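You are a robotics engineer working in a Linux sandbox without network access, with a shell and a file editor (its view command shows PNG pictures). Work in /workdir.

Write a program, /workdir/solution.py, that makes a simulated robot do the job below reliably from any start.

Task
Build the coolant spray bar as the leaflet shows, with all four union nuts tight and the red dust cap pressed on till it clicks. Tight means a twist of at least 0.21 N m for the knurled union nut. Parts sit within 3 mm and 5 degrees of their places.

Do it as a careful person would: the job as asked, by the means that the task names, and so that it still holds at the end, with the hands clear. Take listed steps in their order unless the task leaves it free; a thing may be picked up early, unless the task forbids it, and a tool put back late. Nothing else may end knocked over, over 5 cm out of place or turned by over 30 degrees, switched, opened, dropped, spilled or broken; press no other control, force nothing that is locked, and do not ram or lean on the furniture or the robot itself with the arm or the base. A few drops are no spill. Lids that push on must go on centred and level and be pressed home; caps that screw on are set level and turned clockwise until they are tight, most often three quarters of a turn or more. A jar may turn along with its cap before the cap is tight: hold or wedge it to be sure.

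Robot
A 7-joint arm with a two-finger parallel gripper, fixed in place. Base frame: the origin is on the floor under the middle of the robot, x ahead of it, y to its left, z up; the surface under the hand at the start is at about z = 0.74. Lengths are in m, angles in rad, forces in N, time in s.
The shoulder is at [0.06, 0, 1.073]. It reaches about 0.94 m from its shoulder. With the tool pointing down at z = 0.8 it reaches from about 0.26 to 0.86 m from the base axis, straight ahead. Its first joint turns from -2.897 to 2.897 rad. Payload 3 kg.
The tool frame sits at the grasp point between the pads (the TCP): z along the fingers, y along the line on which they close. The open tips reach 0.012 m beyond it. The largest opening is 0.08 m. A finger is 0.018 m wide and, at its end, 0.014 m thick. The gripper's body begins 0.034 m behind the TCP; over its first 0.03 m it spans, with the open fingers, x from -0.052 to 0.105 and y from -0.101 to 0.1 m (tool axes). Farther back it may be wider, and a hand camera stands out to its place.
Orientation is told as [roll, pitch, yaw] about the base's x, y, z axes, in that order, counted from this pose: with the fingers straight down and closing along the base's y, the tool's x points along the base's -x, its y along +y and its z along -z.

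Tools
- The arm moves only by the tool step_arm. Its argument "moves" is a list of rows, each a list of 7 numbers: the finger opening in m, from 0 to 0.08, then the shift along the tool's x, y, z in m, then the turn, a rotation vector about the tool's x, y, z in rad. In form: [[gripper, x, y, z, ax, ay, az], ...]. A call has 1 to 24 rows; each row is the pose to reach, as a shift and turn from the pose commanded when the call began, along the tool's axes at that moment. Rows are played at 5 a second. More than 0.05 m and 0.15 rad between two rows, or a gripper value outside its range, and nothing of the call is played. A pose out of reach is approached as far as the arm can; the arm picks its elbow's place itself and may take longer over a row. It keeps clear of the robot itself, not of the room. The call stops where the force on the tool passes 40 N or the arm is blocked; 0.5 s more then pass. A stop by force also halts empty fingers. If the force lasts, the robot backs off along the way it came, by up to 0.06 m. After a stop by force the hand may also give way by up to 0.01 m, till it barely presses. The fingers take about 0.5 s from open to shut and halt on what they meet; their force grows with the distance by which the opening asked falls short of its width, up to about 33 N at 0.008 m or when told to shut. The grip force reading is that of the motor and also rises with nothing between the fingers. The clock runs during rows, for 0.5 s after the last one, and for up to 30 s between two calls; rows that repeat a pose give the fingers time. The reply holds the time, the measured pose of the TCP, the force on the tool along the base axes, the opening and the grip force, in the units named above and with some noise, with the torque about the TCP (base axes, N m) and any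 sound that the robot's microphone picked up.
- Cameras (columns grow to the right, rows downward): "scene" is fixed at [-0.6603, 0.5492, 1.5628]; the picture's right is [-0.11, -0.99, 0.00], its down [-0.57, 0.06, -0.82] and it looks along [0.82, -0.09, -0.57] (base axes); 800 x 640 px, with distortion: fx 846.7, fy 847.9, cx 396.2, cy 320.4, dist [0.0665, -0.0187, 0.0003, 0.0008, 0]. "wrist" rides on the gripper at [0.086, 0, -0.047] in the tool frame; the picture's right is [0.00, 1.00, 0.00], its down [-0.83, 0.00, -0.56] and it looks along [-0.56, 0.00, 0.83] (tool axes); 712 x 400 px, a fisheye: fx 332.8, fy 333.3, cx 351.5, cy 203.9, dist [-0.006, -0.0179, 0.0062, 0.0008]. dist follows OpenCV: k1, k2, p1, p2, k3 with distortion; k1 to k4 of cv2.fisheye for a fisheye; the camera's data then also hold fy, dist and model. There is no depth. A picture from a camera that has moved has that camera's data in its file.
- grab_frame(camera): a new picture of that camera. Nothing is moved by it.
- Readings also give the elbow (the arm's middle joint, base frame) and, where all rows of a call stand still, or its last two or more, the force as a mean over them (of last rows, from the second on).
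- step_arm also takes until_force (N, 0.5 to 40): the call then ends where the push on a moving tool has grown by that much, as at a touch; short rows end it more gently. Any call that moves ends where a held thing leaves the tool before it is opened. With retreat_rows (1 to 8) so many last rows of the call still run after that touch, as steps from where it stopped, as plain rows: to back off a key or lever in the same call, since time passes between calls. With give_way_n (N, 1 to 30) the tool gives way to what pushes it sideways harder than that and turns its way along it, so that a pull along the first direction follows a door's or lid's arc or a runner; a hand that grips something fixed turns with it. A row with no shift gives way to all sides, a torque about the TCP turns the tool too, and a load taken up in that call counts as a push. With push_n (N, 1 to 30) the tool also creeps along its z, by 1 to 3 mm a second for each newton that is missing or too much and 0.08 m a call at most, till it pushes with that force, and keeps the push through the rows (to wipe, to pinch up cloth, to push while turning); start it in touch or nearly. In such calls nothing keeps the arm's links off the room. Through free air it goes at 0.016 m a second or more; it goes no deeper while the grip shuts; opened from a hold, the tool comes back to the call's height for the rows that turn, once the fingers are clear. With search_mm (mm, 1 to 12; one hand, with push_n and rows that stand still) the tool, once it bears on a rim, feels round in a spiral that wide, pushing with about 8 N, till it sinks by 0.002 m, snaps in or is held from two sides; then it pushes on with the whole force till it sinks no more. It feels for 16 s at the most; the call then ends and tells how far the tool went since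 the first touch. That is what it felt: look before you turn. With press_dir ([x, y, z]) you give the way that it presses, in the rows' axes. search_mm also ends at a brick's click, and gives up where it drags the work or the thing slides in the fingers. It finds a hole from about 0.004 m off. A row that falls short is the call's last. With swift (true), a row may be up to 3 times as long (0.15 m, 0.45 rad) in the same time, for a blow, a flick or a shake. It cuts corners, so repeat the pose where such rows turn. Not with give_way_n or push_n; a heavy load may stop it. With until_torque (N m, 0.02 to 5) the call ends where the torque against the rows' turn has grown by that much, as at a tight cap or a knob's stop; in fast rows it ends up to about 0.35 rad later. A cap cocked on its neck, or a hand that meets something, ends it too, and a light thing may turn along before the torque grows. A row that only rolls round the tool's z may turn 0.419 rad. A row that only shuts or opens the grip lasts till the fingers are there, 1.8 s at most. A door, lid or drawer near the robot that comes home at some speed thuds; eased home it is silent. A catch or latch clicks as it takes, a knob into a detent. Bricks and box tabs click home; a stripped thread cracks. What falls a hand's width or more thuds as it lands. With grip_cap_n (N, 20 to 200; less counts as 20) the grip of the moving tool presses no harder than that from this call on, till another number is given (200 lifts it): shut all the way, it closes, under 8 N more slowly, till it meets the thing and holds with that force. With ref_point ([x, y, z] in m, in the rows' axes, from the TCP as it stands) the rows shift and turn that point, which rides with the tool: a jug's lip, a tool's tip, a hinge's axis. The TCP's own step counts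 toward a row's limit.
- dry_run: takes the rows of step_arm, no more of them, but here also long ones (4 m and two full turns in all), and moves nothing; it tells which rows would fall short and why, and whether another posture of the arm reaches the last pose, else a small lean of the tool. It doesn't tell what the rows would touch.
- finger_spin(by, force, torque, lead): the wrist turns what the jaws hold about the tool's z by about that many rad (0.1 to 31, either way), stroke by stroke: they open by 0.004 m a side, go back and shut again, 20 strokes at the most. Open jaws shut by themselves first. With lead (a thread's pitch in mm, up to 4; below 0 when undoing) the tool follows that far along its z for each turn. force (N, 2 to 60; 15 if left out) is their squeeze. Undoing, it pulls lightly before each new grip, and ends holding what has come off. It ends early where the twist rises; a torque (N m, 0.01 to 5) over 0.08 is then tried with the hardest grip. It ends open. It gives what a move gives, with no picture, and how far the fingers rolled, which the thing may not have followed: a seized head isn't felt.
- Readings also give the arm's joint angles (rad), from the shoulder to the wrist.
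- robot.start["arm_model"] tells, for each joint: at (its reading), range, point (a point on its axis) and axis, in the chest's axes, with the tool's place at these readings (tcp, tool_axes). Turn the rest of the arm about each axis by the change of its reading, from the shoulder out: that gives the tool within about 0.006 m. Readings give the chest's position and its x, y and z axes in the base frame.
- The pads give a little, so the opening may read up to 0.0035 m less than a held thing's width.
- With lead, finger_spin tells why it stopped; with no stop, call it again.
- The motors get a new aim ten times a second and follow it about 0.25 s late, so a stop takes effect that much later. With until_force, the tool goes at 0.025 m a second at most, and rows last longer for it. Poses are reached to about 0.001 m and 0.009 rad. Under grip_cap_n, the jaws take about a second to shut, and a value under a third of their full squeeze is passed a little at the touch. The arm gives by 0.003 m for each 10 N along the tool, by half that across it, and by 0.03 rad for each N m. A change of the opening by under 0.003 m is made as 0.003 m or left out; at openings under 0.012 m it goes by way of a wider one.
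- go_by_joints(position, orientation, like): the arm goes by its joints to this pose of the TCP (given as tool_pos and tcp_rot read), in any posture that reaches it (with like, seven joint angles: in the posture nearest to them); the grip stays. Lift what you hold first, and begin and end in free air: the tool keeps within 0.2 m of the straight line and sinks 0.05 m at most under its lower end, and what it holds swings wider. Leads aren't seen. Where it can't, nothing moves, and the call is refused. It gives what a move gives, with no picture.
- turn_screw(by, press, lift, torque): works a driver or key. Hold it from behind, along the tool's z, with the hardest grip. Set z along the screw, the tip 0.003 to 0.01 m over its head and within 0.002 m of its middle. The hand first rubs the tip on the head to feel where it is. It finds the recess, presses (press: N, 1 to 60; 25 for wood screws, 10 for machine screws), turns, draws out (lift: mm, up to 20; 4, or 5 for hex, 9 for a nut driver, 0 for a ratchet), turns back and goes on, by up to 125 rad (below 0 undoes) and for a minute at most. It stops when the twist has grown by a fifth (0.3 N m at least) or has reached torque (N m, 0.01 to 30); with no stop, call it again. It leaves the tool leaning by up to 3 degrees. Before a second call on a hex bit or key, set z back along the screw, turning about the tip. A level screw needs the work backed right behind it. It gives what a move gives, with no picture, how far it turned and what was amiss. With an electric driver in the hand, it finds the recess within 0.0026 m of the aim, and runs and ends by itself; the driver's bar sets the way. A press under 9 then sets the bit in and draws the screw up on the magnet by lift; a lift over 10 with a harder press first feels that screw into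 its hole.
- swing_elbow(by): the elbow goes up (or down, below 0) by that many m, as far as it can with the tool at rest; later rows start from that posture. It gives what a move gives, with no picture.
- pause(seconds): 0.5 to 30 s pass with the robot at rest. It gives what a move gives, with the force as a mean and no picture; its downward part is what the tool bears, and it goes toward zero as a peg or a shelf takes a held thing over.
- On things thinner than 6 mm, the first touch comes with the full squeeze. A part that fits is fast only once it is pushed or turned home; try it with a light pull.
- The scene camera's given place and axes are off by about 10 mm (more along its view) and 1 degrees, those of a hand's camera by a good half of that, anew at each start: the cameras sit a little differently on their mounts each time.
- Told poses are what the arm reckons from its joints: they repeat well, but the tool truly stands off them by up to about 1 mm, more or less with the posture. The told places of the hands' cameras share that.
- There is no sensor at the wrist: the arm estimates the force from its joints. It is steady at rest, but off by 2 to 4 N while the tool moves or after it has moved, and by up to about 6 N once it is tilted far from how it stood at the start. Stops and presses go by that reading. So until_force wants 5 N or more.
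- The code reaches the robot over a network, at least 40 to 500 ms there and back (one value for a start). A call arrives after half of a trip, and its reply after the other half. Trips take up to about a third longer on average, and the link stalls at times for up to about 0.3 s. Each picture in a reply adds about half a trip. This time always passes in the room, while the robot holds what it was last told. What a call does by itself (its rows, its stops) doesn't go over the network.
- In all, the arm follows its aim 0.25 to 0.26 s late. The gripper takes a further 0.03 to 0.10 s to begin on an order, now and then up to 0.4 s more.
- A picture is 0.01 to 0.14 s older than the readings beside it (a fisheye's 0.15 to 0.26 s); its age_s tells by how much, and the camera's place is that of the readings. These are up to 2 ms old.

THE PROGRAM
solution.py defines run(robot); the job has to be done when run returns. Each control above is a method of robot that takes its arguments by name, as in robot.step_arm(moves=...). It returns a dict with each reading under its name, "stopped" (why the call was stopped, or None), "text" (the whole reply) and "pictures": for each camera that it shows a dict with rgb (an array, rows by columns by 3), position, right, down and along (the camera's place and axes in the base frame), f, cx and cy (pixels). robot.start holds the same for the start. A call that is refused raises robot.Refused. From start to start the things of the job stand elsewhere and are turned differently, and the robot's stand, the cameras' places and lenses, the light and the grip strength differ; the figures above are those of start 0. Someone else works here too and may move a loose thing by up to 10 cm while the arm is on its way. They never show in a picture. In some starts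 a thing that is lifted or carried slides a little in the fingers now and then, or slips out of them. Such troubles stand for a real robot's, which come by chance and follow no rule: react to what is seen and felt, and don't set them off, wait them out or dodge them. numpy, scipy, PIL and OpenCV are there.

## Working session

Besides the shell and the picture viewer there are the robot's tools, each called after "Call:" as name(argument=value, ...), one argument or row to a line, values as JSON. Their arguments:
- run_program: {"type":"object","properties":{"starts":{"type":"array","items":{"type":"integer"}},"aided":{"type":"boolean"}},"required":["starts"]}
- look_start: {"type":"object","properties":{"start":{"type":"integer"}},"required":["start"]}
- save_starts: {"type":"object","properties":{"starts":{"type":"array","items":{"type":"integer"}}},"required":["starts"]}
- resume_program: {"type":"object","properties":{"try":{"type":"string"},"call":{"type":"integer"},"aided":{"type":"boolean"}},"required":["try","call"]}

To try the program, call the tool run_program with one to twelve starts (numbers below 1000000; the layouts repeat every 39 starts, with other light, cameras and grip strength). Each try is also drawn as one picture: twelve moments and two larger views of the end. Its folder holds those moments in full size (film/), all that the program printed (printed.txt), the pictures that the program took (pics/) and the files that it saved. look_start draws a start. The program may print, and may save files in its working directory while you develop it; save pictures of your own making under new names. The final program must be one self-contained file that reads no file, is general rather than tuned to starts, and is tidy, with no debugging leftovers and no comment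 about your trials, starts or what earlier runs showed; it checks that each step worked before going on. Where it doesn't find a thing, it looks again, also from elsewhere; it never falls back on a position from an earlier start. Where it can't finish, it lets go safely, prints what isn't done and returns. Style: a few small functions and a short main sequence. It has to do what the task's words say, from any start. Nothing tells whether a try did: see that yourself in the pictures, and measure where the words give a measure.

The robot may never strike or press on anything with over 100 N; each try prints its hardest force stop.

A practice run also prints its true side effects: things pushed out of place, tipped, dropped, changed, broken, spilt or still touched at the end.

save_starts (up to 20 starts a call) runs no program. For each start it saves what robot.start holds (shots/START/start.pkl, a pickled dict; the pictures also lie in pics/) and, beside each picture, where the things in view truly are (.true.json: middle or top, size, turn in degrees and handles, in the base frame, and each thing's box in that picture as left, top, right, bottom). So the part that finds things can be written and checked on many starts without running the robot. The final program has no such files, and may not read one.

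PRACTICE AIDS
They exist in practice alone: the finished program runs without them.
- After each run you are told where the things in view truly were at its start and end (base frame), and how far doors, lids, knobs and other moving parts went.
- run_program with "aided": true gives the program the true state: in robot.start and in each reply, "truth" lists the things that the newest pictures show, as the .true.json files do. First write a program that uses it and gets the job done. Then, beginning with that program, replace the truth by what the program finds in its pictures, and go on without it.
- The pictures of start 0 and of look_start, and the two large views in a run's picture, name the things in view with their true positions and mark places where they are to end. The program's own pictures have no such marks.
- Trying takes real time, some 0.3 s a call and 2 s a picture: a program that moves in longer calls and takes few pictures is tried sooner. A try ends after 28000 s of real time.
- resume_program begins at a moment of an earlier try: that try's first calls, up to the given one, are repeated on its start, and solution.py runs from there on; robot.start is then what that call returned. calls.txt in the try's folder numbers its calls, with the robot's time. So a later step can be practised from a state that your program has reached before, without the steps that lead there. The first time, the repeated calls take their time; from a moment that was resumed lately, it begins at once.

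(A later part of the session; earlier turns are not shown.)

```bash
cd /workdir && cat src/d_big.py src/e_part.py
```

```text
# ---------------------------------------------------------------- the bar, the boards and the leaflet

CELL = 0.004
MAP_CORNER = np.array([-0.3, -1.0])
MAP_SHAPE = (350, 500)
MAP_PLACES = (MAP_CORNER + CELL * grid(*map(np.arange, MAP_SHAPE))).reshape(*MAP_SHAPE, 2)


def map_at(chart, places):
    return sample(chart, ((places - MAP_CORNER) / CELL)[..., ::-1])


def top_view(views, masks, height):
    """A map of the share of views whose mask is set there, the closer views counting more."""
    places = np.dstack([MAP_PLACES, np.broadcast_to(BENCH + height, MAP_SHAPE)])
    shown, seen = 0, 0
    for view, mask in zip(views, masks):
        pixels = view.project(places)
        weight = sample(view.clear, pixels) / np.square(places - view.pose[0]).sum(2)
        shown, seen = shown + weight * sample(mask, pixels), seen + weight
    return np.float32(shown / (seen + 1e-6))


def colour_map(views, colour, height):
    return top_view(views, [view.colour[colour] for view in views], height)


def find_rectangles(inside, outside, size, count):
    """The best places (x, y, yaw) for rectangles that are filled with one map and ringed by the other."""
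    half = int((np.hypot(*size[:2]) / 2 + 0.02) / CELL)
    offsets = CELL * grid(*[np.arange(-half, half + 1)] * 2)
    yaws, scores = np.radians(np.arange(0, 180, 3)), []
    for yaw in yaws:
        beyond = (abs(offsets @ about(2, yaw)[:2, :2]) - size[:2] / 2).max(1).reshape(2 * half + 1, -1)
        masks = beyond < 0, (beyond > 0) & (beyond < 0.02)
        scores.append(sum(cv2.filter2D(image, -1, np.float32(mask / mask.sum()))
                          for image, mask in zip((inside, outside), masks)))
    best, turns, found = np.max(scores, 0), np.argmax(scores, 0), []
    for _ in range(count):
        cell = np.unravel_index(best.argmax(), MAP_SHAPE)
        found.append([*(MAP_CORNER + CELL * np.array(cell)), yaws[turns[cell]]])
        cv2.circle(best, (int(cell[1]), int(cell[0])), int(max(0.05, 0.8 * size[1]) / CELL), 0, -1)
    return found


def fit_flat(views, outline, guess, reaches=(12, 8, 5, 3, 2, 2)):
    """Fits a thing that rests on the bench; gives its (x, y, yaw) and how well it fits (0 to 1)."""
    place = align(views, outline, lambda x: flat_pose(*x), guess, [0.01, 0.01, 0.1], reaches)
    hits = edge_hits(views, outline, flat_pose(*place))
    return place, hits.sum() / (len(hits) + 20)


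def calibrate(views, guesses, mount):
    """Fits the bar together with the camera's mount on the hand; gives the bar's pose, the mount and the fit."""
    def pose_of(x):
        for view in views:
            view.set_mount(x[4:])
        return np.array([x[0], x[1], BENCH + x[3]]), about(2, x[2])

    spread = [0.02, 0.02, 0.1, MM] + [0.004, 0.004, 0.01] + [0.01] * 3
    fits = [align(views, bar_outline, pose_of, np.r_[guess, 0, mount], spread, (20, 14, 10, 7, 5, 3, 2, 2))
            for guess in guesses]
    merits = [edge_hits(views, bar_outline, pose_of(x)).mean() for x in fits]
    best = fits[np.nanargmax(merits + [-1]) % len(fits)]
    return pose_of(best), best[4:], np.nanmax(merits + [0])


def bar_guesses(views):
    other = top_view(views, [~view.colour["green"] for view in views], 0.02)
    return find_rectangles(other, colour_map(views, "green", 0.02), PLATE_SIZE, 3)


def both_ways(place):
    return [place, np.add(place, [0, 0, np.pi])]


def find_boards(views):
    dark, green = (colour_map(views, colour, BOARD_SIZE[2]) for colour in ("dark", "green"))
    fits = [fit_flat(views, board_outline, guess) for guess in find_rectangles(dark, green, BOARD_SIZE, 4)]
    return sorted(fits, key=lambda fit: -fit[1])[:2]


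def find_leaflet(views):
    pale, green = (colour_map(views, colour, 0.0) for colour in ("pale", "green"))
    strip = np.array([LEAFLET_SIZE[0], 0.03])
    fits = []
    for x, y, yaw in find_rectangles(pale, green, strip, 5):
        yaw += np.pi * (about(2, yaw)[:2, 1] @ [x, y] < 0)
        foot = to_world(flat_pose(x, y, yaw), np.array([0, -strip[1] / 2, 0]))
        fits.append(fit_flat(views, leaflet_outline, [*foot[:2], yaw], (20, 12, 8, 5, 3, 2)))
    return max(fits, key=lambda fit: fit[1])



def find_bench_top(views):
    """A map of how far each place lies inside the green bench's edge."""
    green = cv2.morphologyEx(np.uint8(colour_map(views, "green", 0.0) > 0.6), cv2.MORPH_OPEN, np.ones((5, 5)))
    _, labels, sizes, _ = cv2.connectedComponentsWithStats(green)
    large = (sizes[:, -1] > 0.1 * green.sum())[labels] & (green > 0)
    top = cv2.fillConvexPoly(np.zeros_like(green), cv2.convexHull(cv2.findNonZero(np.uint8(large))), 1)
    return CELL * cv2.distanceTransform(top, cv2.DIST_L2, 5)

# ---------------------------------------------------------------- the small parts

KINDS = {"blue": ["strainer"], "brass": ["jet", "nut"], "red": ["cap"], "plain": ["valve", "tail", "nut"]}
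LYING = {"valve": 76, "strainer": 76, "tail": 96, "jet": 102, "nut": 90, "cap": 90}
GOOD_FIT = 0.28
STEM = {"valve": 0.013, "strainer": 0.013, "tail": 0.004, "jet": 0.004, "nut": 0, "cap": 0}


@dataclass(eq=False)
class Part:
    kind: str
    pose: tuple
    sunk: float = 0.0
    fit: float = 0.0
    evidence: float = 0.0

    @property
    def shape(self):
        return SHAPES[self.kind]

    @property
    def size(self):
        return [2 * self.shape.radius, self.shape.height]

    @property
    def axis(self):
        return self.pose[1][:, 2]

    @property
    def middle(self):
        return self.pose[0] + self.axis * self.shape.height / 2

    @property
    def floor(self):
        """The height of the surface round the part."""
        return self.pose[0][2] + self.shape.lowest(np.arccos(np.clip(self.axis[2], -1, 1))) + self.sunk

    @property
    def cloud(self):
        return to_world(self.pose, self.shape.rims[0])

    def holds(self, spot):
        """Whether the spot, seen from above, lies on the part."""
        points = np.c_[np.tile(spot, (9, 1)), self.middle[2] + np.linspace(-0.02, 0.02, 9)]
        return distance_to(points, self.pose, self.size).min() < -MM

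    def outline(self, eye):
        points, tangents = self.shape(eye)
        shown = points[:, 2] > self.sunk - 1e-4
        return points[shown], tangents[shown]


def rest_pose(kind, floor, x, y, azimuth, tilt):
    """The pose of a part that touches the floor, its middle over (x, y) and its top tilted towards the azimuth."""
    shape, rotation = SHAPES[kind], about(2, azimuth) @ about(1, tilt)
    return np.array([x, y, floor - shape.lowest(tilt)]) - rotation[:, 2] * [1, 1, 0] * shape.height / 2, rotation


def postures(kind, floor, leaning):
    """The ways (floor, depth in a hole, azimuth, tilt) in which a part may rest on the floor."""
    tilts = np.radians([12, 28, 45, 65, 115, 135, 155] if leaning else [LYING[kind]])
    ways = [(floor, 0, *angles) for angles in grid(ALL_ROUND, tilts)]
    if not leaning:
        ways += [(floor, 0, 0, 0), (floor, 0, 0, np.pi)]
        ways += [(floor - STEM[kind], STEM[kind], 0, 0)] * bool(floor > BENCH and STEM[kind])
    return ways


def best_shift(views, part, shifts):
    """How well the best of the shifts lays the part's outline on the pictures, and that shift."""
    merit = 0
    for view in views:
        points, tangents = part.outline(to_local(part.pose, view.pose[0]))
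        pixels, normals = view.normals(to_world(part.pose, points[::2]), tangents[::2] @ part.pose[1].T)
        moves = view.project(part.middle + shifts) - view.project(part.middle)
        seen = sample(view.clear, pixels)
        merit = merit + (agreement(view.soft_grain, pixels + moves[:, None], normals) - 0.15) @ seen
    return merit.max(), shifts[merit.argmax()]


def colour_shares(views, clouds):
    """For each view, the shares of the parts' colours among the pixels that the clouds cover."""
    shares = []
    for view in views:
        inside = view.covered(clouds) & view.clear
        shares.append([(view.colour[colour] & inside).sum() / (inside.sum() + 1) for colour in KINDS])
    return np.array(shares)


def weigh(views, part):
    """Notes how well the part fits (0 to 1) and how much it explains, letting each picture be a little off."""
    def pose_of(shift):
        return part.pose[0] + shift, part.pose[1]

    hits = [edge_hits([view], part.outline, pose_of(
        align([view], part.outline, pose_of, np.zeros(3), [0.15 * MM] * 3, (3, 2)))) for view in views]
    shares = colour_shares(views, [part.cloud[part.shape.rims[0][:, 2] > part.sunk - 1e-4]]).mean(0)
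    right_colour = part.kind in list(KINDS.values())[np.argmax([*shares[:-1], 0.13])]
    expected = [0.7 * len(part.outline(to_local(part.pose, view.pose[0]))[0]) for view in views]
    part.fit = right_colour * np.prod([h.sum() / max(len(h), n) for h, n in zip(hits, expected)]) ** (1 / len(views))
    part.evidence = right_colour * (np.concatenate(hits) - 0.25).sum()
    return part


def identify(views, kinds, spot, floors, leaning=False):
    """The part, of one of the kinds, that best explains the pictures of the spot."""
    shifts, rough, fitted = grid(*[np.arange(-8, 9) * MM] * 2, [0]), [], []
    for kind in kinds:
        for floor, sunk, azimuth, tilt in (way for floor in floors for way in postures(kind, floor, leaning)):
            part = Part(kind, rest_pose(kind, floor, *spot, azimuth, tilt), sunk)
            merit, shift = best_shift(views, part, shifts)
            rough.append((merit, part, [floor, *(spot + shift[:2]), azimuth, tilt]))
    for _, part, start in sorted(rough, key=lambda entry: -entry[0])[:6]:
        spread = [MM, 0.003, 0.003, 0.3, 0.2] if leaning else [0.2 * MM, 0.003, 0.003, 0.2, 1e-4]
        place = align(views, part.outline, lambda x: rest_pose(part.kind, *x), start, spread, (4, 3, 2))
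        part.pose = rest_pose(part.kind, *(place if leaning else [start[0], *place[1:4], start[4]]))
        fitted.append(weigh(views, part))
    return max(fitted, key=lambda part: part.evidence)
```

```bash
cd /workdir && cat src/f_arm.py src/g_plan.py
```

```text
# ---------------------------------------------------------------- the arm

def bearing_of(points):
    return np.arctan2(points[..., 1], points[..., 0] - SHOULDER[0])


def reach_of(points):
    return np.hypot(points[..., 1], points[..., 0] - SHOULDER[0])


def polar(bearing, reach, height):
    return np.stack(np.broadcast_arrays(SHOULDER[0] + reach * np.cos(bearing), reach * np.sin(bearing), height), -1)


def attitude(angles):
    """The tool's rotation matrix for its roll, pitch and yaw."""
    return Rotation.from_euler("xyz", angles).as_matrix() @ FINGERS_DOWN


def stance_of(position, rotation):
    """Position, roll, pitch and yaw, the yaw counted so that the wrist can turn through it."""
    stance = np.concatenate([position, Rotation.from_matrix(rotation @ FINGERS_DOWN).as_euler("xyz")], -1)
    lowest = bearing_of(position) - 0.75 * np.pi
    stance[..., 5] = lowest + (stance[..., 5] - lowest) % (2 * np.pi)
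    return stance


def raised(stance, height):
    return stance + [0, 0, height, 0, 0, 0]


class Kinematics:
    def __init__(self, start):
        model, chest = start["arm_model"], np.array(start["chest position"])
        self.zero, self.limits = np.array(model["at"]), np.array(model["range"]).T
        self.points, self.axes = np.array(model["point"]) + chest, unit(np.array(model["axis"]))
        self.tool = np.array(model["tcp"]) + chest, np.array(model["tool_axes"]).T

    def forward(self, joints):
        rotation, shift, points, axes = np.tile(np.eye(3), (len(joints), 1, 1)), 0, [], []
        for point, axis, angles in zip(self.points, self.axes, (joints - self.zero).T):
            points.append(rotation @ point + shift)
            axes.append(rotation @ axis)
            rotation = rotation @ turn(axis * angles[:, None])
            shift = points[-1] - rotation @ point
        return rotation @ self.tool[0] + shift, rotation @ self.tool[1], np.stack(points, 1), np.stack(axes, 1)

    def solve(self, stances):
        """Elbow-up joint angles for the stances, and the room they leave to the limits (below 0: out of reach)."""
        rest = np.tile([0, 0.6, 0, 1.7, 0, 0.8, 0], (len(stances), 1))
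        rest[:, 0] = bearing_of(stances)
        rest[:, 6] = np.clip(rest[:, 0] - stances[:, 5], *self.limits[:, 6])
        joints, wanted = rest.copy(), attitude(stances[:, 3:])
        for pull in [0.3] * 22 + [0] * 10:
            position, rotation, points, axes = self.forward(joints)
            twist = Rotation.from_matrix(wanted @ rotation.swapaxes(1, 2)).as_rotvec()
            error = np.c_[stances[:, :3] - position, 0.3 * twist][..., None]
            slopes = np.concatenate([np.cross(axes, position[:, None] - points), 0.3 * axes], 2)
            drift = ((rest - joints) * pull * [1, 0.1, 1, 0.1, 0.15, 0.15, 0.05])[..., None]
            gain = slopes.swapaxes(1, 2) @ slopes + 3e-4 * np.eye(6)
            step = (drift + slopes @ np.linalg.solve(gain, error - slopes.swapaxes(1, 2) @ drift))[..., 0]
            joints = np.clip(joints + step / np.maximum(1, abs(step).max(1, keepdims=True) / 0.4), *self.limits)
        room = np.minimum(joints - self.limits[0], self.limits[1] - joints).min(1)
        return joints, np.where(np.linalg.norm(error, axis=(1, 2)) < MM, room, -1)


class Arm:
    """The robot's controls, with its latest readings."""

    def __init__(self, robot):
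        self.robot, self.kinematics = robot, Kinematics(robot.start)
        self.opening, self.mount, self.held, self.clicked = WIDE_OPEN, np.zeros(6), None, False
        self.read(robot.start)

    def read(self, reply):
        self.reply, self.width, self.joints = reply, reply["grip_width"], np.array(reply["joint angles"])
        self.pose = np.array(reply["tool_pos"]), attitude(reply["tcp_rot"])
        self.stance = stance_of(*self.pose)
        self.stance[5] += 2 * np.pi * round((self.joints[0] - self.joints[6] - self.stance[5]) / (2 * np.pi))
        self.clicked |= any(sound in str(reply.get("heard")) for sound in ("click", "snap"))
        return reply["stopped"]

    def play(self, shifts, twists=0.0, **guards):
        """Plays shifts and turns given along the base axes; tells why the arm stopped, if it did."""
        shifts, twists = np.broadcast_arrays(np.array(shifts, float), twists)
        rows = np.c_[np.full(len(shifts), self.opening), shifts @ self.pose[1], twists @ self.pose[1]]
        return self.read(self.robot.step_arm(moves=rows.tolist(), **guards))

    def follow(self, stances, **guards):
        """Goes through the stances, one a row, and rests at the last."""
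        stances = np.vstack([stances, stances[-1]])
        for rows in np.array_split(stances, -(-len(stances) // 24)):
            twists = Rotation.from_matrix(attitude(rows[:, 3:]) @ self.pose[1].T).as_rotvec()
            if self.play(rows[:, :3] - self.pose[0], twists, **guards):
                raise Trouble(f"the arm was stopped: {self.reply['stopped']}")

    def settle(self, stance, tolerance):
        """Goes to a stance close by, again and again till the hand lands on it."""
        for _ in range(6):
            if np.linalg.norm((stance - self.stance) * [1, 1, 0, 0.03, 0.03, 0]) > tolerance:
                self.follow(rows_through([self.stance, stance])[1:] if np.ptp(stance - self.stance) > 0.03 else stance[None])

    def lift_elbow(self):
        if abs(self.joints[2]) > 0.45:
            self.read(self.robot.swing_elbow(by=0.3))

    def shift(self, vector, step=0.02, **guards):
        count = int(np.clip(np.ceil(np.linalg.norm(vector) / step), 1, 24))
        return self.play(np.linspace(0, vector, count + 1)[1:], **guards)

    def lower(self, height, force, step=0.002):
        """Lowers the TCP to the height, or till it has twice met the force; tells how much is left to go."""
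        stops = 0
        while stops < 2 and self.stance[2] - height > (0.0015 if stops else 0.0003):
            depth = min(self.stance[2] - height, 24 * step)
            if self.shift(-depth * UP, step, until_force=force):
                stops += 1
            elif depth < 24 * step:
                break
        return self.stance[2] - height

    def grip(self, opening, **options):
        self.opening = opening
        self.play(np.zeros((2, 3)), **options)

    def look(self):
        self.read(self.robot.pause(seconds=0.5))
        return View(self.robot.grab_frame(camera="wrist")["pictures"]["wrist"], self.pose, self.width, self.mount)

# ---------------------------------------------------------------- keeping clear

def box_skin(low, high, spacing):
    counts = np.ceil(np.subtract(high, low) / spacing).astype(int) + 1
    points = grid(*map(np.linspace, low, high, counts))
    return points[((points == low) | (points == high)).any(1)] * MM


LOOSE_TOP = BENCH + 0.068
FINGER_SKIN = np.vstack([box_skin(*FINGER[0], 5), box_skin(*FINGER[1], 10)])
HAND_SKIN = np.vstack([box_skin(*box, spacing) for box, spacing in zip(HAND, (11, 12, 25))])


def distance_to(points, pose, size):
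    """Signed distances to a box (three sizes) or a cylinder (two sizes) that stands at the pose."""
    x, y, z = np.moveaxis(to_local([np.float32(a) for a in pose], points), -1, 0)
    sides = [np.hypot(x, y)] if len(size) == 2 else [x, y]
    beyond = [abs(a) - float(extent) / 2 for a, extent in zip([*sides, z - float(size[-1]) / 2], size)]
    return np.sqrt(sum(np.maximum(a, 0) ** 2 for a in beyond)) + np.minimum(np.max(beyond, 0), 0)


def near_any(spot, others, distance):
    return any(np.linalg.norm(spot - other) < distance for other in others)


def box_pieces(pose, size, count=4):
    """A box as clouds of corner points, cut small because the lens bends long edges."""
    corners = grid([0, 1], [0, 1], [0, count])
    return [to_world(pose, ((corners + cell) / count - [0.5, 0.5, 0]) * size)
            for cell in grid(range(count), range(count), [0])]


class Bench:
    """What is known to stand on the bench."""

    def __init__(self):
        self.top, self.clutter = None, np.ones(MAP_SHAPE, np.float32)
        self.bar, self.leaflet, self.boards = None, None, []
        self.loose, self.stacks = [], [[] for _ in PORTS]
        self.home, self.done = None, set()

    def move_bar(self, pose):
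        for part in self.fitted:
            part.pose = compose(pose, relative(self.bar, part.pose))
        self.bar = pose

    @property
    def fitted(self):
        return [part for stack in self.stacks for part in stack]

    def perched(self, port):
        """The loose parts that lie on top of the port."""
        top = to_world(self.bar, PORTS[port])
        return [part for part in self.loose if part.middle[2] > top[2] and near_any(part.middle[:2], [top[:2]], 0.02)]

    def ground(self, places):
        """For each place, the height of the surface on which a loose part would rest."""
        heights = np.full(places.shape[:-1], BENCH)
        for pose, size in self.solids(self.loose)[1:]:
            top = pose[0][2] + size[-1]
            heights = np.maximum(heights, top * (distance_to(np.insert(places, 2, top - MM, -1), pose, size) < 0))
        return heights

    def floors(self, spot):
        return np.unique(self.ground(spot + grid([-0.004, 0.004], [-0.004, 0.004])))

    def leaflet_clouds(self):
        """The leaflet and the shade under it."""
        along, up = np.meshgrid(np.linspace(-0.51, 0.51, 9), np.linspace(-0.01, 1.01, 6))
        sheet = to_world(self.leaflet, np.dstack([along, up, up]) * LEAFLET_SIZE)
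        shade = to_world(self.leaflet, np.dstack([along, 1.2 * up, 0 * up]) * LEAFLET_SIZE)
        return [side[i:i + 2, k:k + 2].reshape(-1, 3) for side in (sheet, shade) for i, k in np.ndindex(5, 8)]

    def bar_clouds(self):
        parts = self.fitted + [Part("port", compose(self.bar, (port, np.eye(3)))) for port in PORTS]
        return box_pieces(self.bar, PLATE_SIZE) + box_pieces(self.bar, BLOCK_SIZE) + [part.cloud for part in parts]

    def solids(self, skip=()):
        """All things as boxes and cylinders (pose, size), the leaflet first."""
        lean = about(0, -np.arctan2(*LEAFLET_SIZE[1:]))
        slab = compose(self.leaflet, (lean @ [0, 0.05, -0.05], lean))
        solids = [(slab, [LEAFLET_SIZE[0] + 0.01, 0.11, np.hypot(*LEAFLET_SIZE[1:]) + 0.06])]
        solids += [(board, BOARD_SIZE) for board in self.boards]
        if "bar" not in skip:
            solids += [(self.bar, PLATE_SIZE), (self.bar, BLOCK_SIZE)]
            solids += [(compose(self.bar, (port * [1, 1, 0], np.eye(3))), [0.022, port[2]]) for port in PORTS]
        return solids + [(part.pose, part.size) for part in self.loose + self.fitted if part not in skip]

    def gaps(self, points, skip=(), within=0.03):
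        """The distance from each point to the nearest thing, up to a limit."""
        points = np.float32(points)
        heights = points[..., 2] - BENCH
        gaps = np.minimum(np.minimum(heights, within), np.maximum(map_at(self.clutter, points[..., :2]), heights - 0.04))
        for pose, size in self.solids(skip):
            middle = np.float32(to_world(pose, UP * size[-1] / 2))
            near = np.square(points - middle).sum(-1) < (np.linalg.norm(size) / 2 + within) ** 2
            gaps[near] = np.minimum(gaps[near], distance_to(points[near], pose, size))
        return gaps


def hand_points(stances, opening, load):
    fingers = [(FINGER_SKIN + [0, opening / 2, 0]) * [1, side, 1] for side in (-1, 1)]
    return stances[:, None, :3] + np.vstack([HAND_SKIN, *fingers, *load]) @ attitude(stances[:, 3:]).swapaxes(1, 2)


def room_for(arm, bench, stances, opening, skip=(), load=()):
    """For each stance, how far the hand and its load stay from things, and the joints from their limits."""
    joints, joint_room = arm.kinematics.solve(stances)
    gap, fine = np.full(len(stances), -1.0), joint_room > 0.15
    if fine.any():
        hand = bench.gaps(hand_points(stances[fine], opening, load), skip)
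        hand[:, :len(HAND_SKIN)] -= 0.002
        links = arm.kinematics.forward(joints[fine])[2]
        forearm = bench.gaps(np.linspace(links[:, 3], links[:, 5], 6, axis=1), within=0.12) - 0.085
        gap[fine] = np.minimum(hand.min(1), forearm.min(1))
    return gap, joint_room


def headroom(stances, opening, load=()):
    """How far the hand and its load are above all that may lie loose."""
    return hand_points(stances, opening, load)[..., 2].min(1) - LOOSE_TOP


def rows_through(corners):
    rows = [corners[0]]
    for a, b in zip(corners, corners[1:]):
        count = max(np.linalg.norm((b - a)[:3]) / 0.035, np.linalg.norm((b - a)[3:]) / 0.12)
        rows += list(np.linspace(a, b, int(np.ceil(count)) + 1)[1:]) + [b] * bool(count > 0.5)
    return np.array(rows)


def travel(arm, bench, goal):
    """Goes up, across on the lowest clear route, and down to the goal stance."""
    turning, opening = np.linspace(arm.stance, goal, 12), max(arm.opening, arm.width)
    load = [arm.held.cloud[::3]] if arm.held else []
    lowest = max((turning[:, 2] - headroom(turning, opening, load)).max(), min(arm.stance[2], goal[2]))
    detours = grid([0, 0.015, 0.03, 0.05, 0.08, 0.12, 0.2], [0, 0.05, 0.1, 0.18])
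    for rise, inward in sorted(detours, key=lambda detour: 2 * detour[0] + detour[1]):
        corners = np.array([arm.stance, arm.stance, goal, goal])
        corners[:, 2] = np.maximum(corners[:, 2], lowest + rise)
        corners[1:3, :3] = polar(bearing_of(corners), np.maximum(reach_of(corners) - inward, 0.35), corners[:, 2])[1:3]
        if room_for(arm, bench, rows_through(corners), opening, load=load)[0].min() > 0.01:
            arm.follow(rows_through([arm.stance, *corners, goal]))
            return
    raise Trouble("there is no clear way")


def vantage(arm, bench, point, distance, seen_from, pitches):
    """A stance that aims the camera at the point, from a side that the earlier views do not cover."""
    angles = grid([0], pitches, np.linspace(-np.pi, np.pi, 18, endpoint=False))
    rotations = attitude(angles)
    sights = rotations @ CAMERA[1][:, 2]
    near = [part for part in bench.loose if part.holds(point[:2])]
    open_sight = bench.gaps(point - sights[:, None] * np.linspace(0.008, 0.06, 9)[:, None], near).min(1)
    for distance in distance * np.array([1, 1.15, 1.3, 1.7, 2.2]):
        stances = stance_of(point - distance * sights - rotations @ CAMERA[0], rotations)
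        gap, joint_room = room_for(arm, bench, stances, arm.opening)
        likeness = np.max([sights @ unit(point - view.pose[0]) for view in seen_from] or [0 * gap], 0)
        effort = abs(stances[:, 3:] - arm.stance[3:]).sum(1) + 3 * abs(angles[:, 1])
        cost = 4 * np.maximum(likeness, 0.5) + 0.1 * effort - 250 * np.minimum(open_sight, 0.01)
        fine = (gap > 0.013) & (joint_room > 0.3) & (headroom(stances, arm.opening) > 0)
        if fine.any():
            return stances[fine][cost[fine].argmin()]
    raise Trouble("there is no place to look from")


def look_at(arm, bench, point, distance, seen_from=(), pitches=(-0.3, 0, 0.3)):
    travel(arm, bench, vantage(arm, bench, point, distance, seen_from, pitches))
    arm.lift_elbow()
    return arm.look()


def look_round(arm, bench, point, distance, count=2):
    views = []
    for _ in range(count):
        views.append(look_at(arm, bench, point, distance, views))
    return views
```

```bash
cd /workdir && cat src/h_survey.py src/i_grasp.py
```

```text
# ---------------------------------------------------------------- looking round

PATCH = 0.045


def pan(arm, bearings, reach=0.46, height=1.1):
    """Pictures from high above the near side of the bench."""
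    views = []
    for bearing in sorted(bearings, reverse=bool(bearing_of(arm.stance) > np.mean(bearings))):
        lifted = raised(arm.stance, max(min(height, 0.92) - arm.stance[2], 0))
        inward = np.r_[polar(bearing_of(lifted), min(reach_of(lifted), 0.7), height), lifted[3:]]
        arm.follow(rows_through([arm.stance, lifted, inward, np.r_[polar(bearing, reach, height), 0, 0, bearing]]))
        arm.lift_elbow()
        views.append(arm.look())
    return views


def find_bar(arm, bench):
    """Pans wider and wider till the bar is in sight."""
    views, ahead = [], bearing_of(arm.stance)
    for sweep in ([-25, 0, 25], [-50, 50], [-75, 75]):
        views += pan(arm, ahead + np.radians(sweep))
        bar, mount, fit = calibrate(views, sum(map(both_ways, bar_guesses(views)), []), arm.mount)
        if fit > 0.33:
            bench.move_bar(bar)
            arm.mount = mount
            return
    raise Trouble("the bar is not in sight")


def study_bar(arm, bench, far_views):
    """Looks at the bar from all sides, which also tells how the camera sits on the hand."""
    views = []
    for distance, pitch in [(0.32, 0.15), (0.26, -0.15), (0.2, 0), (0.16, -0.45), (0.16, 0.45), (0.16, 0), (0.16, -0.45), (0.16, 0.45)]:
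        views.append(look_at(arm, bench, bench.bar[0] + UP * 0.04, distance, views[-3:], [pitch]))
        bar, arm.mount, fit = calibrate(views + far_views[1:-1], [place_of(bench.bar)], arm.mount)
        bench.move_bar(bar)
    bar, arm.mount, fit = calibrate(views + far_views, both_ways(place_of(bench.bar)), arm.mount)
    bench.move_bar(bar)
    if fit < 0.42:
        raise Trouble("the bar is not where it seemed to be")


def find_furniture(bench, views):
    (leaflet, leaflet_fit), boards = find_leaflet(views), find_boards(views)
    if min(leaflet_fit, boards[-1][1]) < 0.3:
        raise Trouble("the leaflet or a board is not in sight")
    bench.leaflet, bench.boards = flat_pose(*leaflet), [flat_pose(*place) for place, _ in boards]
    bench.top = find_bench_top(views)


def standing_out(view, bench):
    """The view narrowed to the free bench top and any stray brass on the bar, and its pixels that may show a part."""
    view, bar = view.without(bench.leaflet_clouds()), view.covered(bench.bar_clouds())
    in_place = view.covered([part.cloud for part in bench.fitted if part.kind in KINDS["brass"]])
    stray = cv2.morphologyEx(np.uint8(bar & view.colour["brass"] & ~in_place), cv2.MORPH_OPEN, np.ones((4, 4)))
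    ground = view.on_plane(np.dstack(np.indices(view.light.shape)[::-1]), BENCH)[..., :2]
    view.clear &= (map_at(bench.top, ground) > 0.006) & ~bar | (cv2.dilate(stray, np.ones((15, 15))) > 0)
    boards = view.covered([piece for board in bench.boards for piece in box_pieces(board, BOARD_SIZE)])
    usual = np.where(boards, view.light, np.median(view.light[boards]) if boards.any() else 0)
    bright = view.light > 1.2 * cv2.medianBlur(np.uint8(np.clip(usual, 20, 255)), 91) + 6
    coloured = view.colour["blue"] | view.colour["brass"] | view.colour["red"]
    return view, np.where(bar, stray > 0, coloured | ~view.colour["green"] & (~boards | bright))


def find_blobs(views, masks, bench):
    """A map of what stands out a little above the ground."""
    share = top_view(views, masks, bench.ground(MAP_PLACES) - BENCH + 0.008)
    rims = cv2.findContours(np.uint8((share > 0.55) & (bench.top > 0)), cv2.RETR_EXTERNAL, cv2.CHAIN_APPROX_NONE)[0]
    return cv2.drawContours(np.zeros(MAP_SHAPE, np.uint8), rims, -1, 1, -1)


def find_spots(views, masks, bench):
    """Places within reach where something small seems to lie, the plainest first."""
    bulk = cv2.GaussianBlur(np.float32(find_blobs(views, masks, bench) * (bench.clutter > 0.006)), (0, 0), 1.3)
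    peaks = (bulk > 0.25) & (bulk == cv2.dilate(bulk, np.ones((5, 5)))) & (reach_of(MAP_PLACES) < 0.93)
    return list(MAP_PLACES[peaks][np.argsort(-bulk[peaks])])


def find_clutter(views, masks, bench):
    """A map of the distance to anything too large to be a part."""
    disc = cv2.getStructuringElement(cv2.MORPH_ELLIPSE, (11, 11))
    large = cv2.morphologyEx(find_blobs(views, masks, bench), cv2.MORPH_OPEN, disc)
    return CELL * np.minimum(cv2.distanceTransform(1 - large, cv2.DIST_L2, 5), 100)


def name_spot(views, bench, spot):
    """The part that lies at the spot, if there is one."""
    floors = bench.floors(spot)
    patch = [np.r_[spot, 0] + grid([-0.012, 0.012], [-0.012, 0.012], [min(floors), max(floors) + 0.015])]
    shares = colour_shares(views, patch).max(0)
    groups = [KINDS[colour] for colour, share in zip(KINDS, shares) if share > 0.03]
    parts = [identify(views, kinds, spot, floors) for kinds in groups]
    if max([part.fit for part in parts] or [1]) < 0.45:
        leaning = [identify(views, kinds, spot, floors, True) for kinds in groups]
        parts += [part for part in leaning if part.fit > max(0.4, *(1.25 * other.fit for other in parts))]
    return max((part for part in parts if part.fit > GOOD_FIT), key=lambda part: part.evidence, default=None)


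def recognise(views, bench, centre):
    """The parts that close views show round the centre."""
    views, masks = zip(*(standing_out(view, bench) for view in views))
    found, tried = [], []
    while len(tried) < 12:
        rest = [view.without([part.cloud for part in found]) for view in views]
        spots = [spot for spot in find_spots(rest, masks, bench) + [centre]
                 if np.linalg.norm(spot - centre) < PATCH + 0.015 and not near_any(spot, tried, 0.007)]
        if not spots:
            break
        tried.append(spots[0])
        if not any(part.holds(spots[0]) for part in found):
            part = name_spot(rest, bench, spots[0])
            found += [part] if part and not any(other.holds(part.middle[:2]) for other in found) else []
    return found


def inspect(arm, bench, centre):
    """Looks closely at a patch of the bench from two sides and notes the parts in it anew."""
    views = look_round(arm, bench, np.r_[centre, max(bench.floors(centre)) + 0.01], 0.15)
    found = [part for part in recognise(views, bench, centre) if np.linalg.norm(part.middle[:2] - centre) < PATCH + 0.01]
    bench.loose = found + [part for part in bench.loose if np.linalg.norm(part.middle[:2] - centre) > PATCH
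                           and not any(other.holds(part.middle[:2]) for other in found)]


def search_bench(arm, bench, aside=0.0):
    """Looks over the whole bench and then closely at all that is not accounted for."""
    bearings = bearing_of(bench.bar[0]) + np.radians([-40, -20, 0, 20, 40]) + aside
    views = pan(arm, bearings, 0.42, 1.05) + pan(arm, bearings, 0.66, 1.05)
    views += look_round(arm, bench, bench.bar[0] + 0.04 * UP, 0.22, 4 * any(bench.stacks))
    views, masks = zip(*(standing_out(view, bench) for view in views))
    bench.clutter = find_clutter(views, masks, bench)
    spots, seen = find_spots(views, masks, bench), []
    bench.loose = [part for part in bench.loose if near_any(part.middle[:2], spots, 0.02)]
    spots = find_spots([view.without([part.cloud for part in bench.loose]) for view in views], masks, bench)
    for spot in sorted(spots, key=lambda spot: abs(bearing_of(spot) - bearing_of(arm.stance))):
        if not near_any(spot, seen, PATCH - 0.01) and not any(part.holds(spot) for part in bench.loose):
            inspect(arm, bench, spot)
            seen.append(spot)


def is_missing(bench, kind):
    return sum(part.kind == kind for part in bench.loose + bench.fitted) < sum(kind in stack for stack in STACKS)


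def take_stock(arm, bench, kinds):
    """Searches till all parts of these kinds are accounted for, three times at most."""
    for aside in (0, 0.15, -0.15):
        if any(is_missing(bench, kind) for kind in kinds):
            search_bench(arm, bench, aside)


def survey(arm, bench):
    find_bar(arm, bench)
    views = pan(arm, bearing_of(bench.bar[0]) + np.radians([-40, -20, 0, 20, 40]))
    find_furniture(bench, views)
    study_bar(arm, bench, views)
    find_furniture(bench, views)

# ---------------------------------------------------------------- choosing grasps

# The stretch of each part that the pads may hold, and the opening that this reads.
WAIST = {"valve": (0.013, 0.022), "strainer": (0.013, 0.022), "tail": (0.014, 0.034), "jet": (0.0065, 0.0205),
         "nut": (0.004, 0.018), "cap": (0.002, 0.018)}
WIDTH = {"valve": 0.017, "strainer": 0.017, "tail": 0.011, "jet": 0.011, "nut": 0.029, "cap": 0.016}
# Heights of a part's foot above the top of its port: where it meets what it goes into, and where it comes to rest.
ENTRY = {"valve": 0.0, "strainer": 0.0, "tail": 0.009, "jet": 0.009, "nut": 0.03, "cap": 0.048}
SEAT = {"valve": -0.013, "strainer": -0.013, "tail": 0.005, "jet": 0.005, "nut": -0.0025, "cap": 0.034}
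THREAD = 0.0055
# How far above a part's foot the fingertips have to stay as it goes in.
FREE_END = {"valve": 0.014, "strainer": 0.014, "tail": 0.012, "jet": 0.0072, "nut": 0.009, "cap": 0.004}
PAD = grid([-9, 9], [0], [-6, 12]) * MM
SPARE = 0.001
PLAY = 0.008


@dataclass
class Move:
    """The stances in which a part is taken and let go: on a floor, or without one at its port."""
    part: Part
    width: float
    pick: np.ndarray
    place: np.ndarray
    floor: float = None


def held_pose(hold):
    """A hold is the place of a part's foot in the tool frame, and the tool's pitch against the part."""
    return hold[:3], FINGERS_DOWN @ about(1, -hold[3])


def hold_of(pose):
    return np.r_[pose[0], np.arctan2(pose[1][0, 2], -pose[1][2, 2])]


def stances_for(foot, yaws, tilt, hold):
    """The stances, one for each heading, in which the held part has its foot there and that tilt."""
    rotations = attitude(grid([0], [tilt + hold[3]], yaws))
    return stance_of(foot - rotations @ hold[:3], rotations)


def seated(bench, kind, port, lower=0.0):
    """The part as it is to sit at the port."""
    return Part(kind, (to_world(bench.bar, PORTS[port] + (SEAT[kind] - lower) * UP), np.eye(3)), STEM[kind])


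def destination(bench, kind, port):
    """The seated part, with a floor under which the fingertips must not reach."""
    return Part(kind, seated(bench, kind, port).pose, FREE_END[kind] - SPARE)


def headings(part):
    """The headings of the hand that close the fingers level and across the part, by the tilt that it has for them."""
    tilt, azimuth = np.arccos(np.clip(part.axis[2], -1, 1)), np.arctan2(part.axis[1], part.axis[0])
    if np.sin(tilt) < 0.1:
        return {tilt: ALL_ROUND}
    return {tilt: [azimuth], -tilt: [azimuth + np.pi]}


def pad_place(kind, lean, ends):
    """The hold that grips the longest stretch and keeps the pads off the floors, and that length."""
    rotation, places = about(1, lean) @ FINGERS_DOWN, grid(np.arange(-14, 14.1, 0.5), [0], np.arange(-12, 45, 0.5)) * MM
    low, high = WAIST[kind]
    x, _, z = ((np.outer(np.linspace(low, high, 15), UP) - places[:, None]) @ rotation).T
    depth = np.minimum(0.009 - abs(x), 0.009 - abs(z - 0.003))
    length = np.clip(depth / 0.0025, 0, 1).mean(0) * (high - low)
    merit, corners = length - 0.15 * np.hypot(x[7], z[7] - 0.003), places[:, None] + PAD @ rotation.T
    if kind in ("jet", "tail"):
        over_flange = corners[..., 2].min(1) - FLANGE[-1][1] * MM
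        merit -= 1.3 * np.maximum(0.003 - over_flange, 0) + (over_flange < 0.0008)
    for part, tilt in ends:
        merit[part.pose[0][2] + (corners @ about(1, tilt)[2]).min(1) < part.floor + SPARE - 1e-5] = -1
    best = merit.argmax()
    return np.r_[-places[best] @ rotation, lean], length[best] * (merit[best] > -0.5)


def strain(arm, bench, stances, width, skip=()):
    """How awkward each stance is for the hand round a part of that width; infinite where it cannot be taken."""
    gap, joint_room = room_for(arm, bench, stances, width + PLAY, skip)
    cost = np.where(gap > 0.0003, 15 * np.maximum(0.4 - joint_room, 0) + 0.05 * abs(stances[:, 5] - arm.stance[5]), np.inf)
    if np.isfinite(cost).any():
        fine = np.isfinite(cost)
        gap = room_for(arm, bench, raised(stances[fine], 0.005), width + PLAY, skip)[0]
        cost[fine] += np.clip(0.005 - gap, 0, 0.01) / MM
    return cost


def plan_move(arm, bench, part, goal, limit, skip=()):
    """The easiest way, with a cost under the limit, to take the part to the goal in one grasp."""
    starts, ends, options, best = headings(part), headings(goal), [], None
    for first, last, pitch in grid(list(starts), list(ends), np.radians(np.arange(-40, 57, 4))):
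        final = (pitch - first + last + np.pi) % (2 * np.pi) - np.pi
        if -1.0 < final < 1.35:
            options.append((pitch ** 2 + (2 if final < 0 else 1.2) * final ** 2, first, last, pitch - first))
    for cost, first, last, lean in sorted(options):
        if cost >= limit:
            break
        hold, length = pad_place(part.kind, lean, [(part, first), (goal, last)])
        cost, stances = cost + (0.5 * max(0.007 - length, 0) / MM if length > 0.002 else np.inf), []
        for end, yaws, tilt in ((part, starts[first], first), (goal, ends[last], last)):
            if cost < limit:
                choice = stances_for(end.pose[0], yaws, tilt, hold)
                costs = strain(arm, bench, choice, WIDTH[part.kind], [part, *skip])
                cost, stances = cost + costs.min(), stances + [choice[costs.argmin()]]
        if cost < limit:
            best, limit = Move(part, WIDTH[part.kind], *stances, None if goal.sunk else goal.floor), cost
    return best


def free_spots(bench, near, count=5):
    """Places (floor, x, y) well within reach that have room for a part and the hand round it."""
    spots = MAP_PLACES[::4, ::4][bench.top[::4, ::4] > 0.05]
    spots, ring = spots[abs(reach_of(spots) - 0.56) < 0.12], 0.045 * about(2, ALL_ROUND)[..., 0]
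    spots = spots[np.ptp(bench.ground(spots[:, None] + 0.75 * ring[:, :2]), 1) < MM]
    floors = bench.ground(spots)
    around = np.c_[spots, floors + 0.012][:, None] + np.vstack([ring / 2, ring, 2.2 * ring + 0.035 * UP])
    cost = np.linalg.norm(spots - near, axis=1) + 40 * (0.012 - bench.gaps(around, within=0.012)).max(1)
    for _ in range(count):
        best = cost.argmin()
        yield floors[best], *spots[best]
        cost += np.linalg.norm(spots - spots[best], axis=1) < 0.05


def plan_detour(arm, bench, part, port, limit):
    """A move that lays the part down in a place from which it can reach the port."""
    if not plan_move(arm, bench, part, part, limit):
        return None
    tilts = np.radians([0] if part.axis[2] > 0.5 else [LYING[part.kind], 100])
    for floor, x, y in free_spots(bench, part.middle[:2]):
        for tilt, aside in grid(tilts, np.radians([75, -75, 40, -40, 105, -105, 0] if tilts[0] else [0])):
            azimuth = bearing_of(np.array([x, y])) + aside
            left, settled = (Part(part.kind, rest_pose(part.kind, floor, x, y, azimuth, t)) for t in (tilt, tilts[0]))
            move = plan_move(arm, bench, part, left, limit)
            if move and plan_move(arm, bench, settled, destination(bench, part.kind, port), 7, [part, *bench.stacks[port]]):
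                return move


def rough_grasps(arm, bench, part):
    """Grasps (cost, width, stance) that close level on the part from any side, be it across, aslant or endwise."""
    middle = to_world(part.pose, UP * np.mean(WAIST[part.kind]))
    holds = grid(np.linspace(-6, 6, 5) * MM, [0], np.linspace(3, 9, 3) * MM, np.radians(np.arange(-27, 55, 9)))
    for yaw in ALL_ROUND + np.arctan2(part.axis[1], part.axis[0]):
        closing = about(2, yaw)[:, 1]
        extent, aslant = (part.cloud - middle) @ closing, np.arcsin(min(abs(closing @ part.axis), 1))
        centre = middle + closing * (extent.max() + extent.min()) / 2
        stances = np.vstack([stances_for(centre, [yaw], 0, hold) for hold in holds])
        costs = strain(arm, bench, stances, np.ptp(extent), [part]) + 2 * holds[:, 3] ** 2
        costs += 150 * np.hypot(holds[:, 0], holds[:, 2] - 3 * MM) + aslant + 1.5 * np.sin(2 * aslant)
        yield costs.min(), np.ptp(extent), stances[costs.argmin()]


def plan_shift(arm, bench, part, limit):
    """A move that takes the part as it lies to a place where it is easier to get at."""
    cost, width, pick = min(rough_grasps(arm, bench, part), key=lambda grasp: grasp[0])
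    tool = pick[:3], attitude(pick[3:])
    lowest = min(part.floor - part.sunk, to_world(tool, PAD)[:, 2].min() - SPARE)
    hold = np.r_[to_local(tool, np.r_[part.middle[:2], lowest]), pick[4]]
    for floor, x, y in free_spots(bench, part.middle[:2], 5 * (cost < limit)):
        stances = stances_for([x, y, floor], ALL_ROUND, 0, hold)
        costs = strain(arm, bench, stances, width, [part])
        if costs.min() < limit:
            return Move(part, width, pick, stances[costs.argmin()], floor)


def moves_towards(arm, bench, kind, port):
    """Moves that bring a part of the kind nearer to the port, or None where there is none; the simplest first."""
    goal, skip = destination(bench, kind, port), bench.stacks[port] * (kind != "nut")
    parts = bench.perched(port) or [part for part in bench.loose if part.kind == kind]
    parts.sort(key=lambda part: (part.fit < 0.4, -part.axis[2]))
    for limit in (7.5, 14):
        yield from (plan_move(arm, bench, part, goal, limit, skip) for part in parts if part.kind == kind)
        yield from (plan_detour(arm, bench, part, port, limit) for part in parts if part.kind == kind)
        for part in (part for part in parts if limit > 10 or not plan_move(arm, bench, part, part, limit)):
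            near = sorted(bench.loose, key=lambda other: np.linalg.norm(other.middle - part.middle))
            yield from (plan_shift(arm, bench, other, limit) for other in near
                        if np.linalg.norm(other.middle - part.middle) < 0.05)
```

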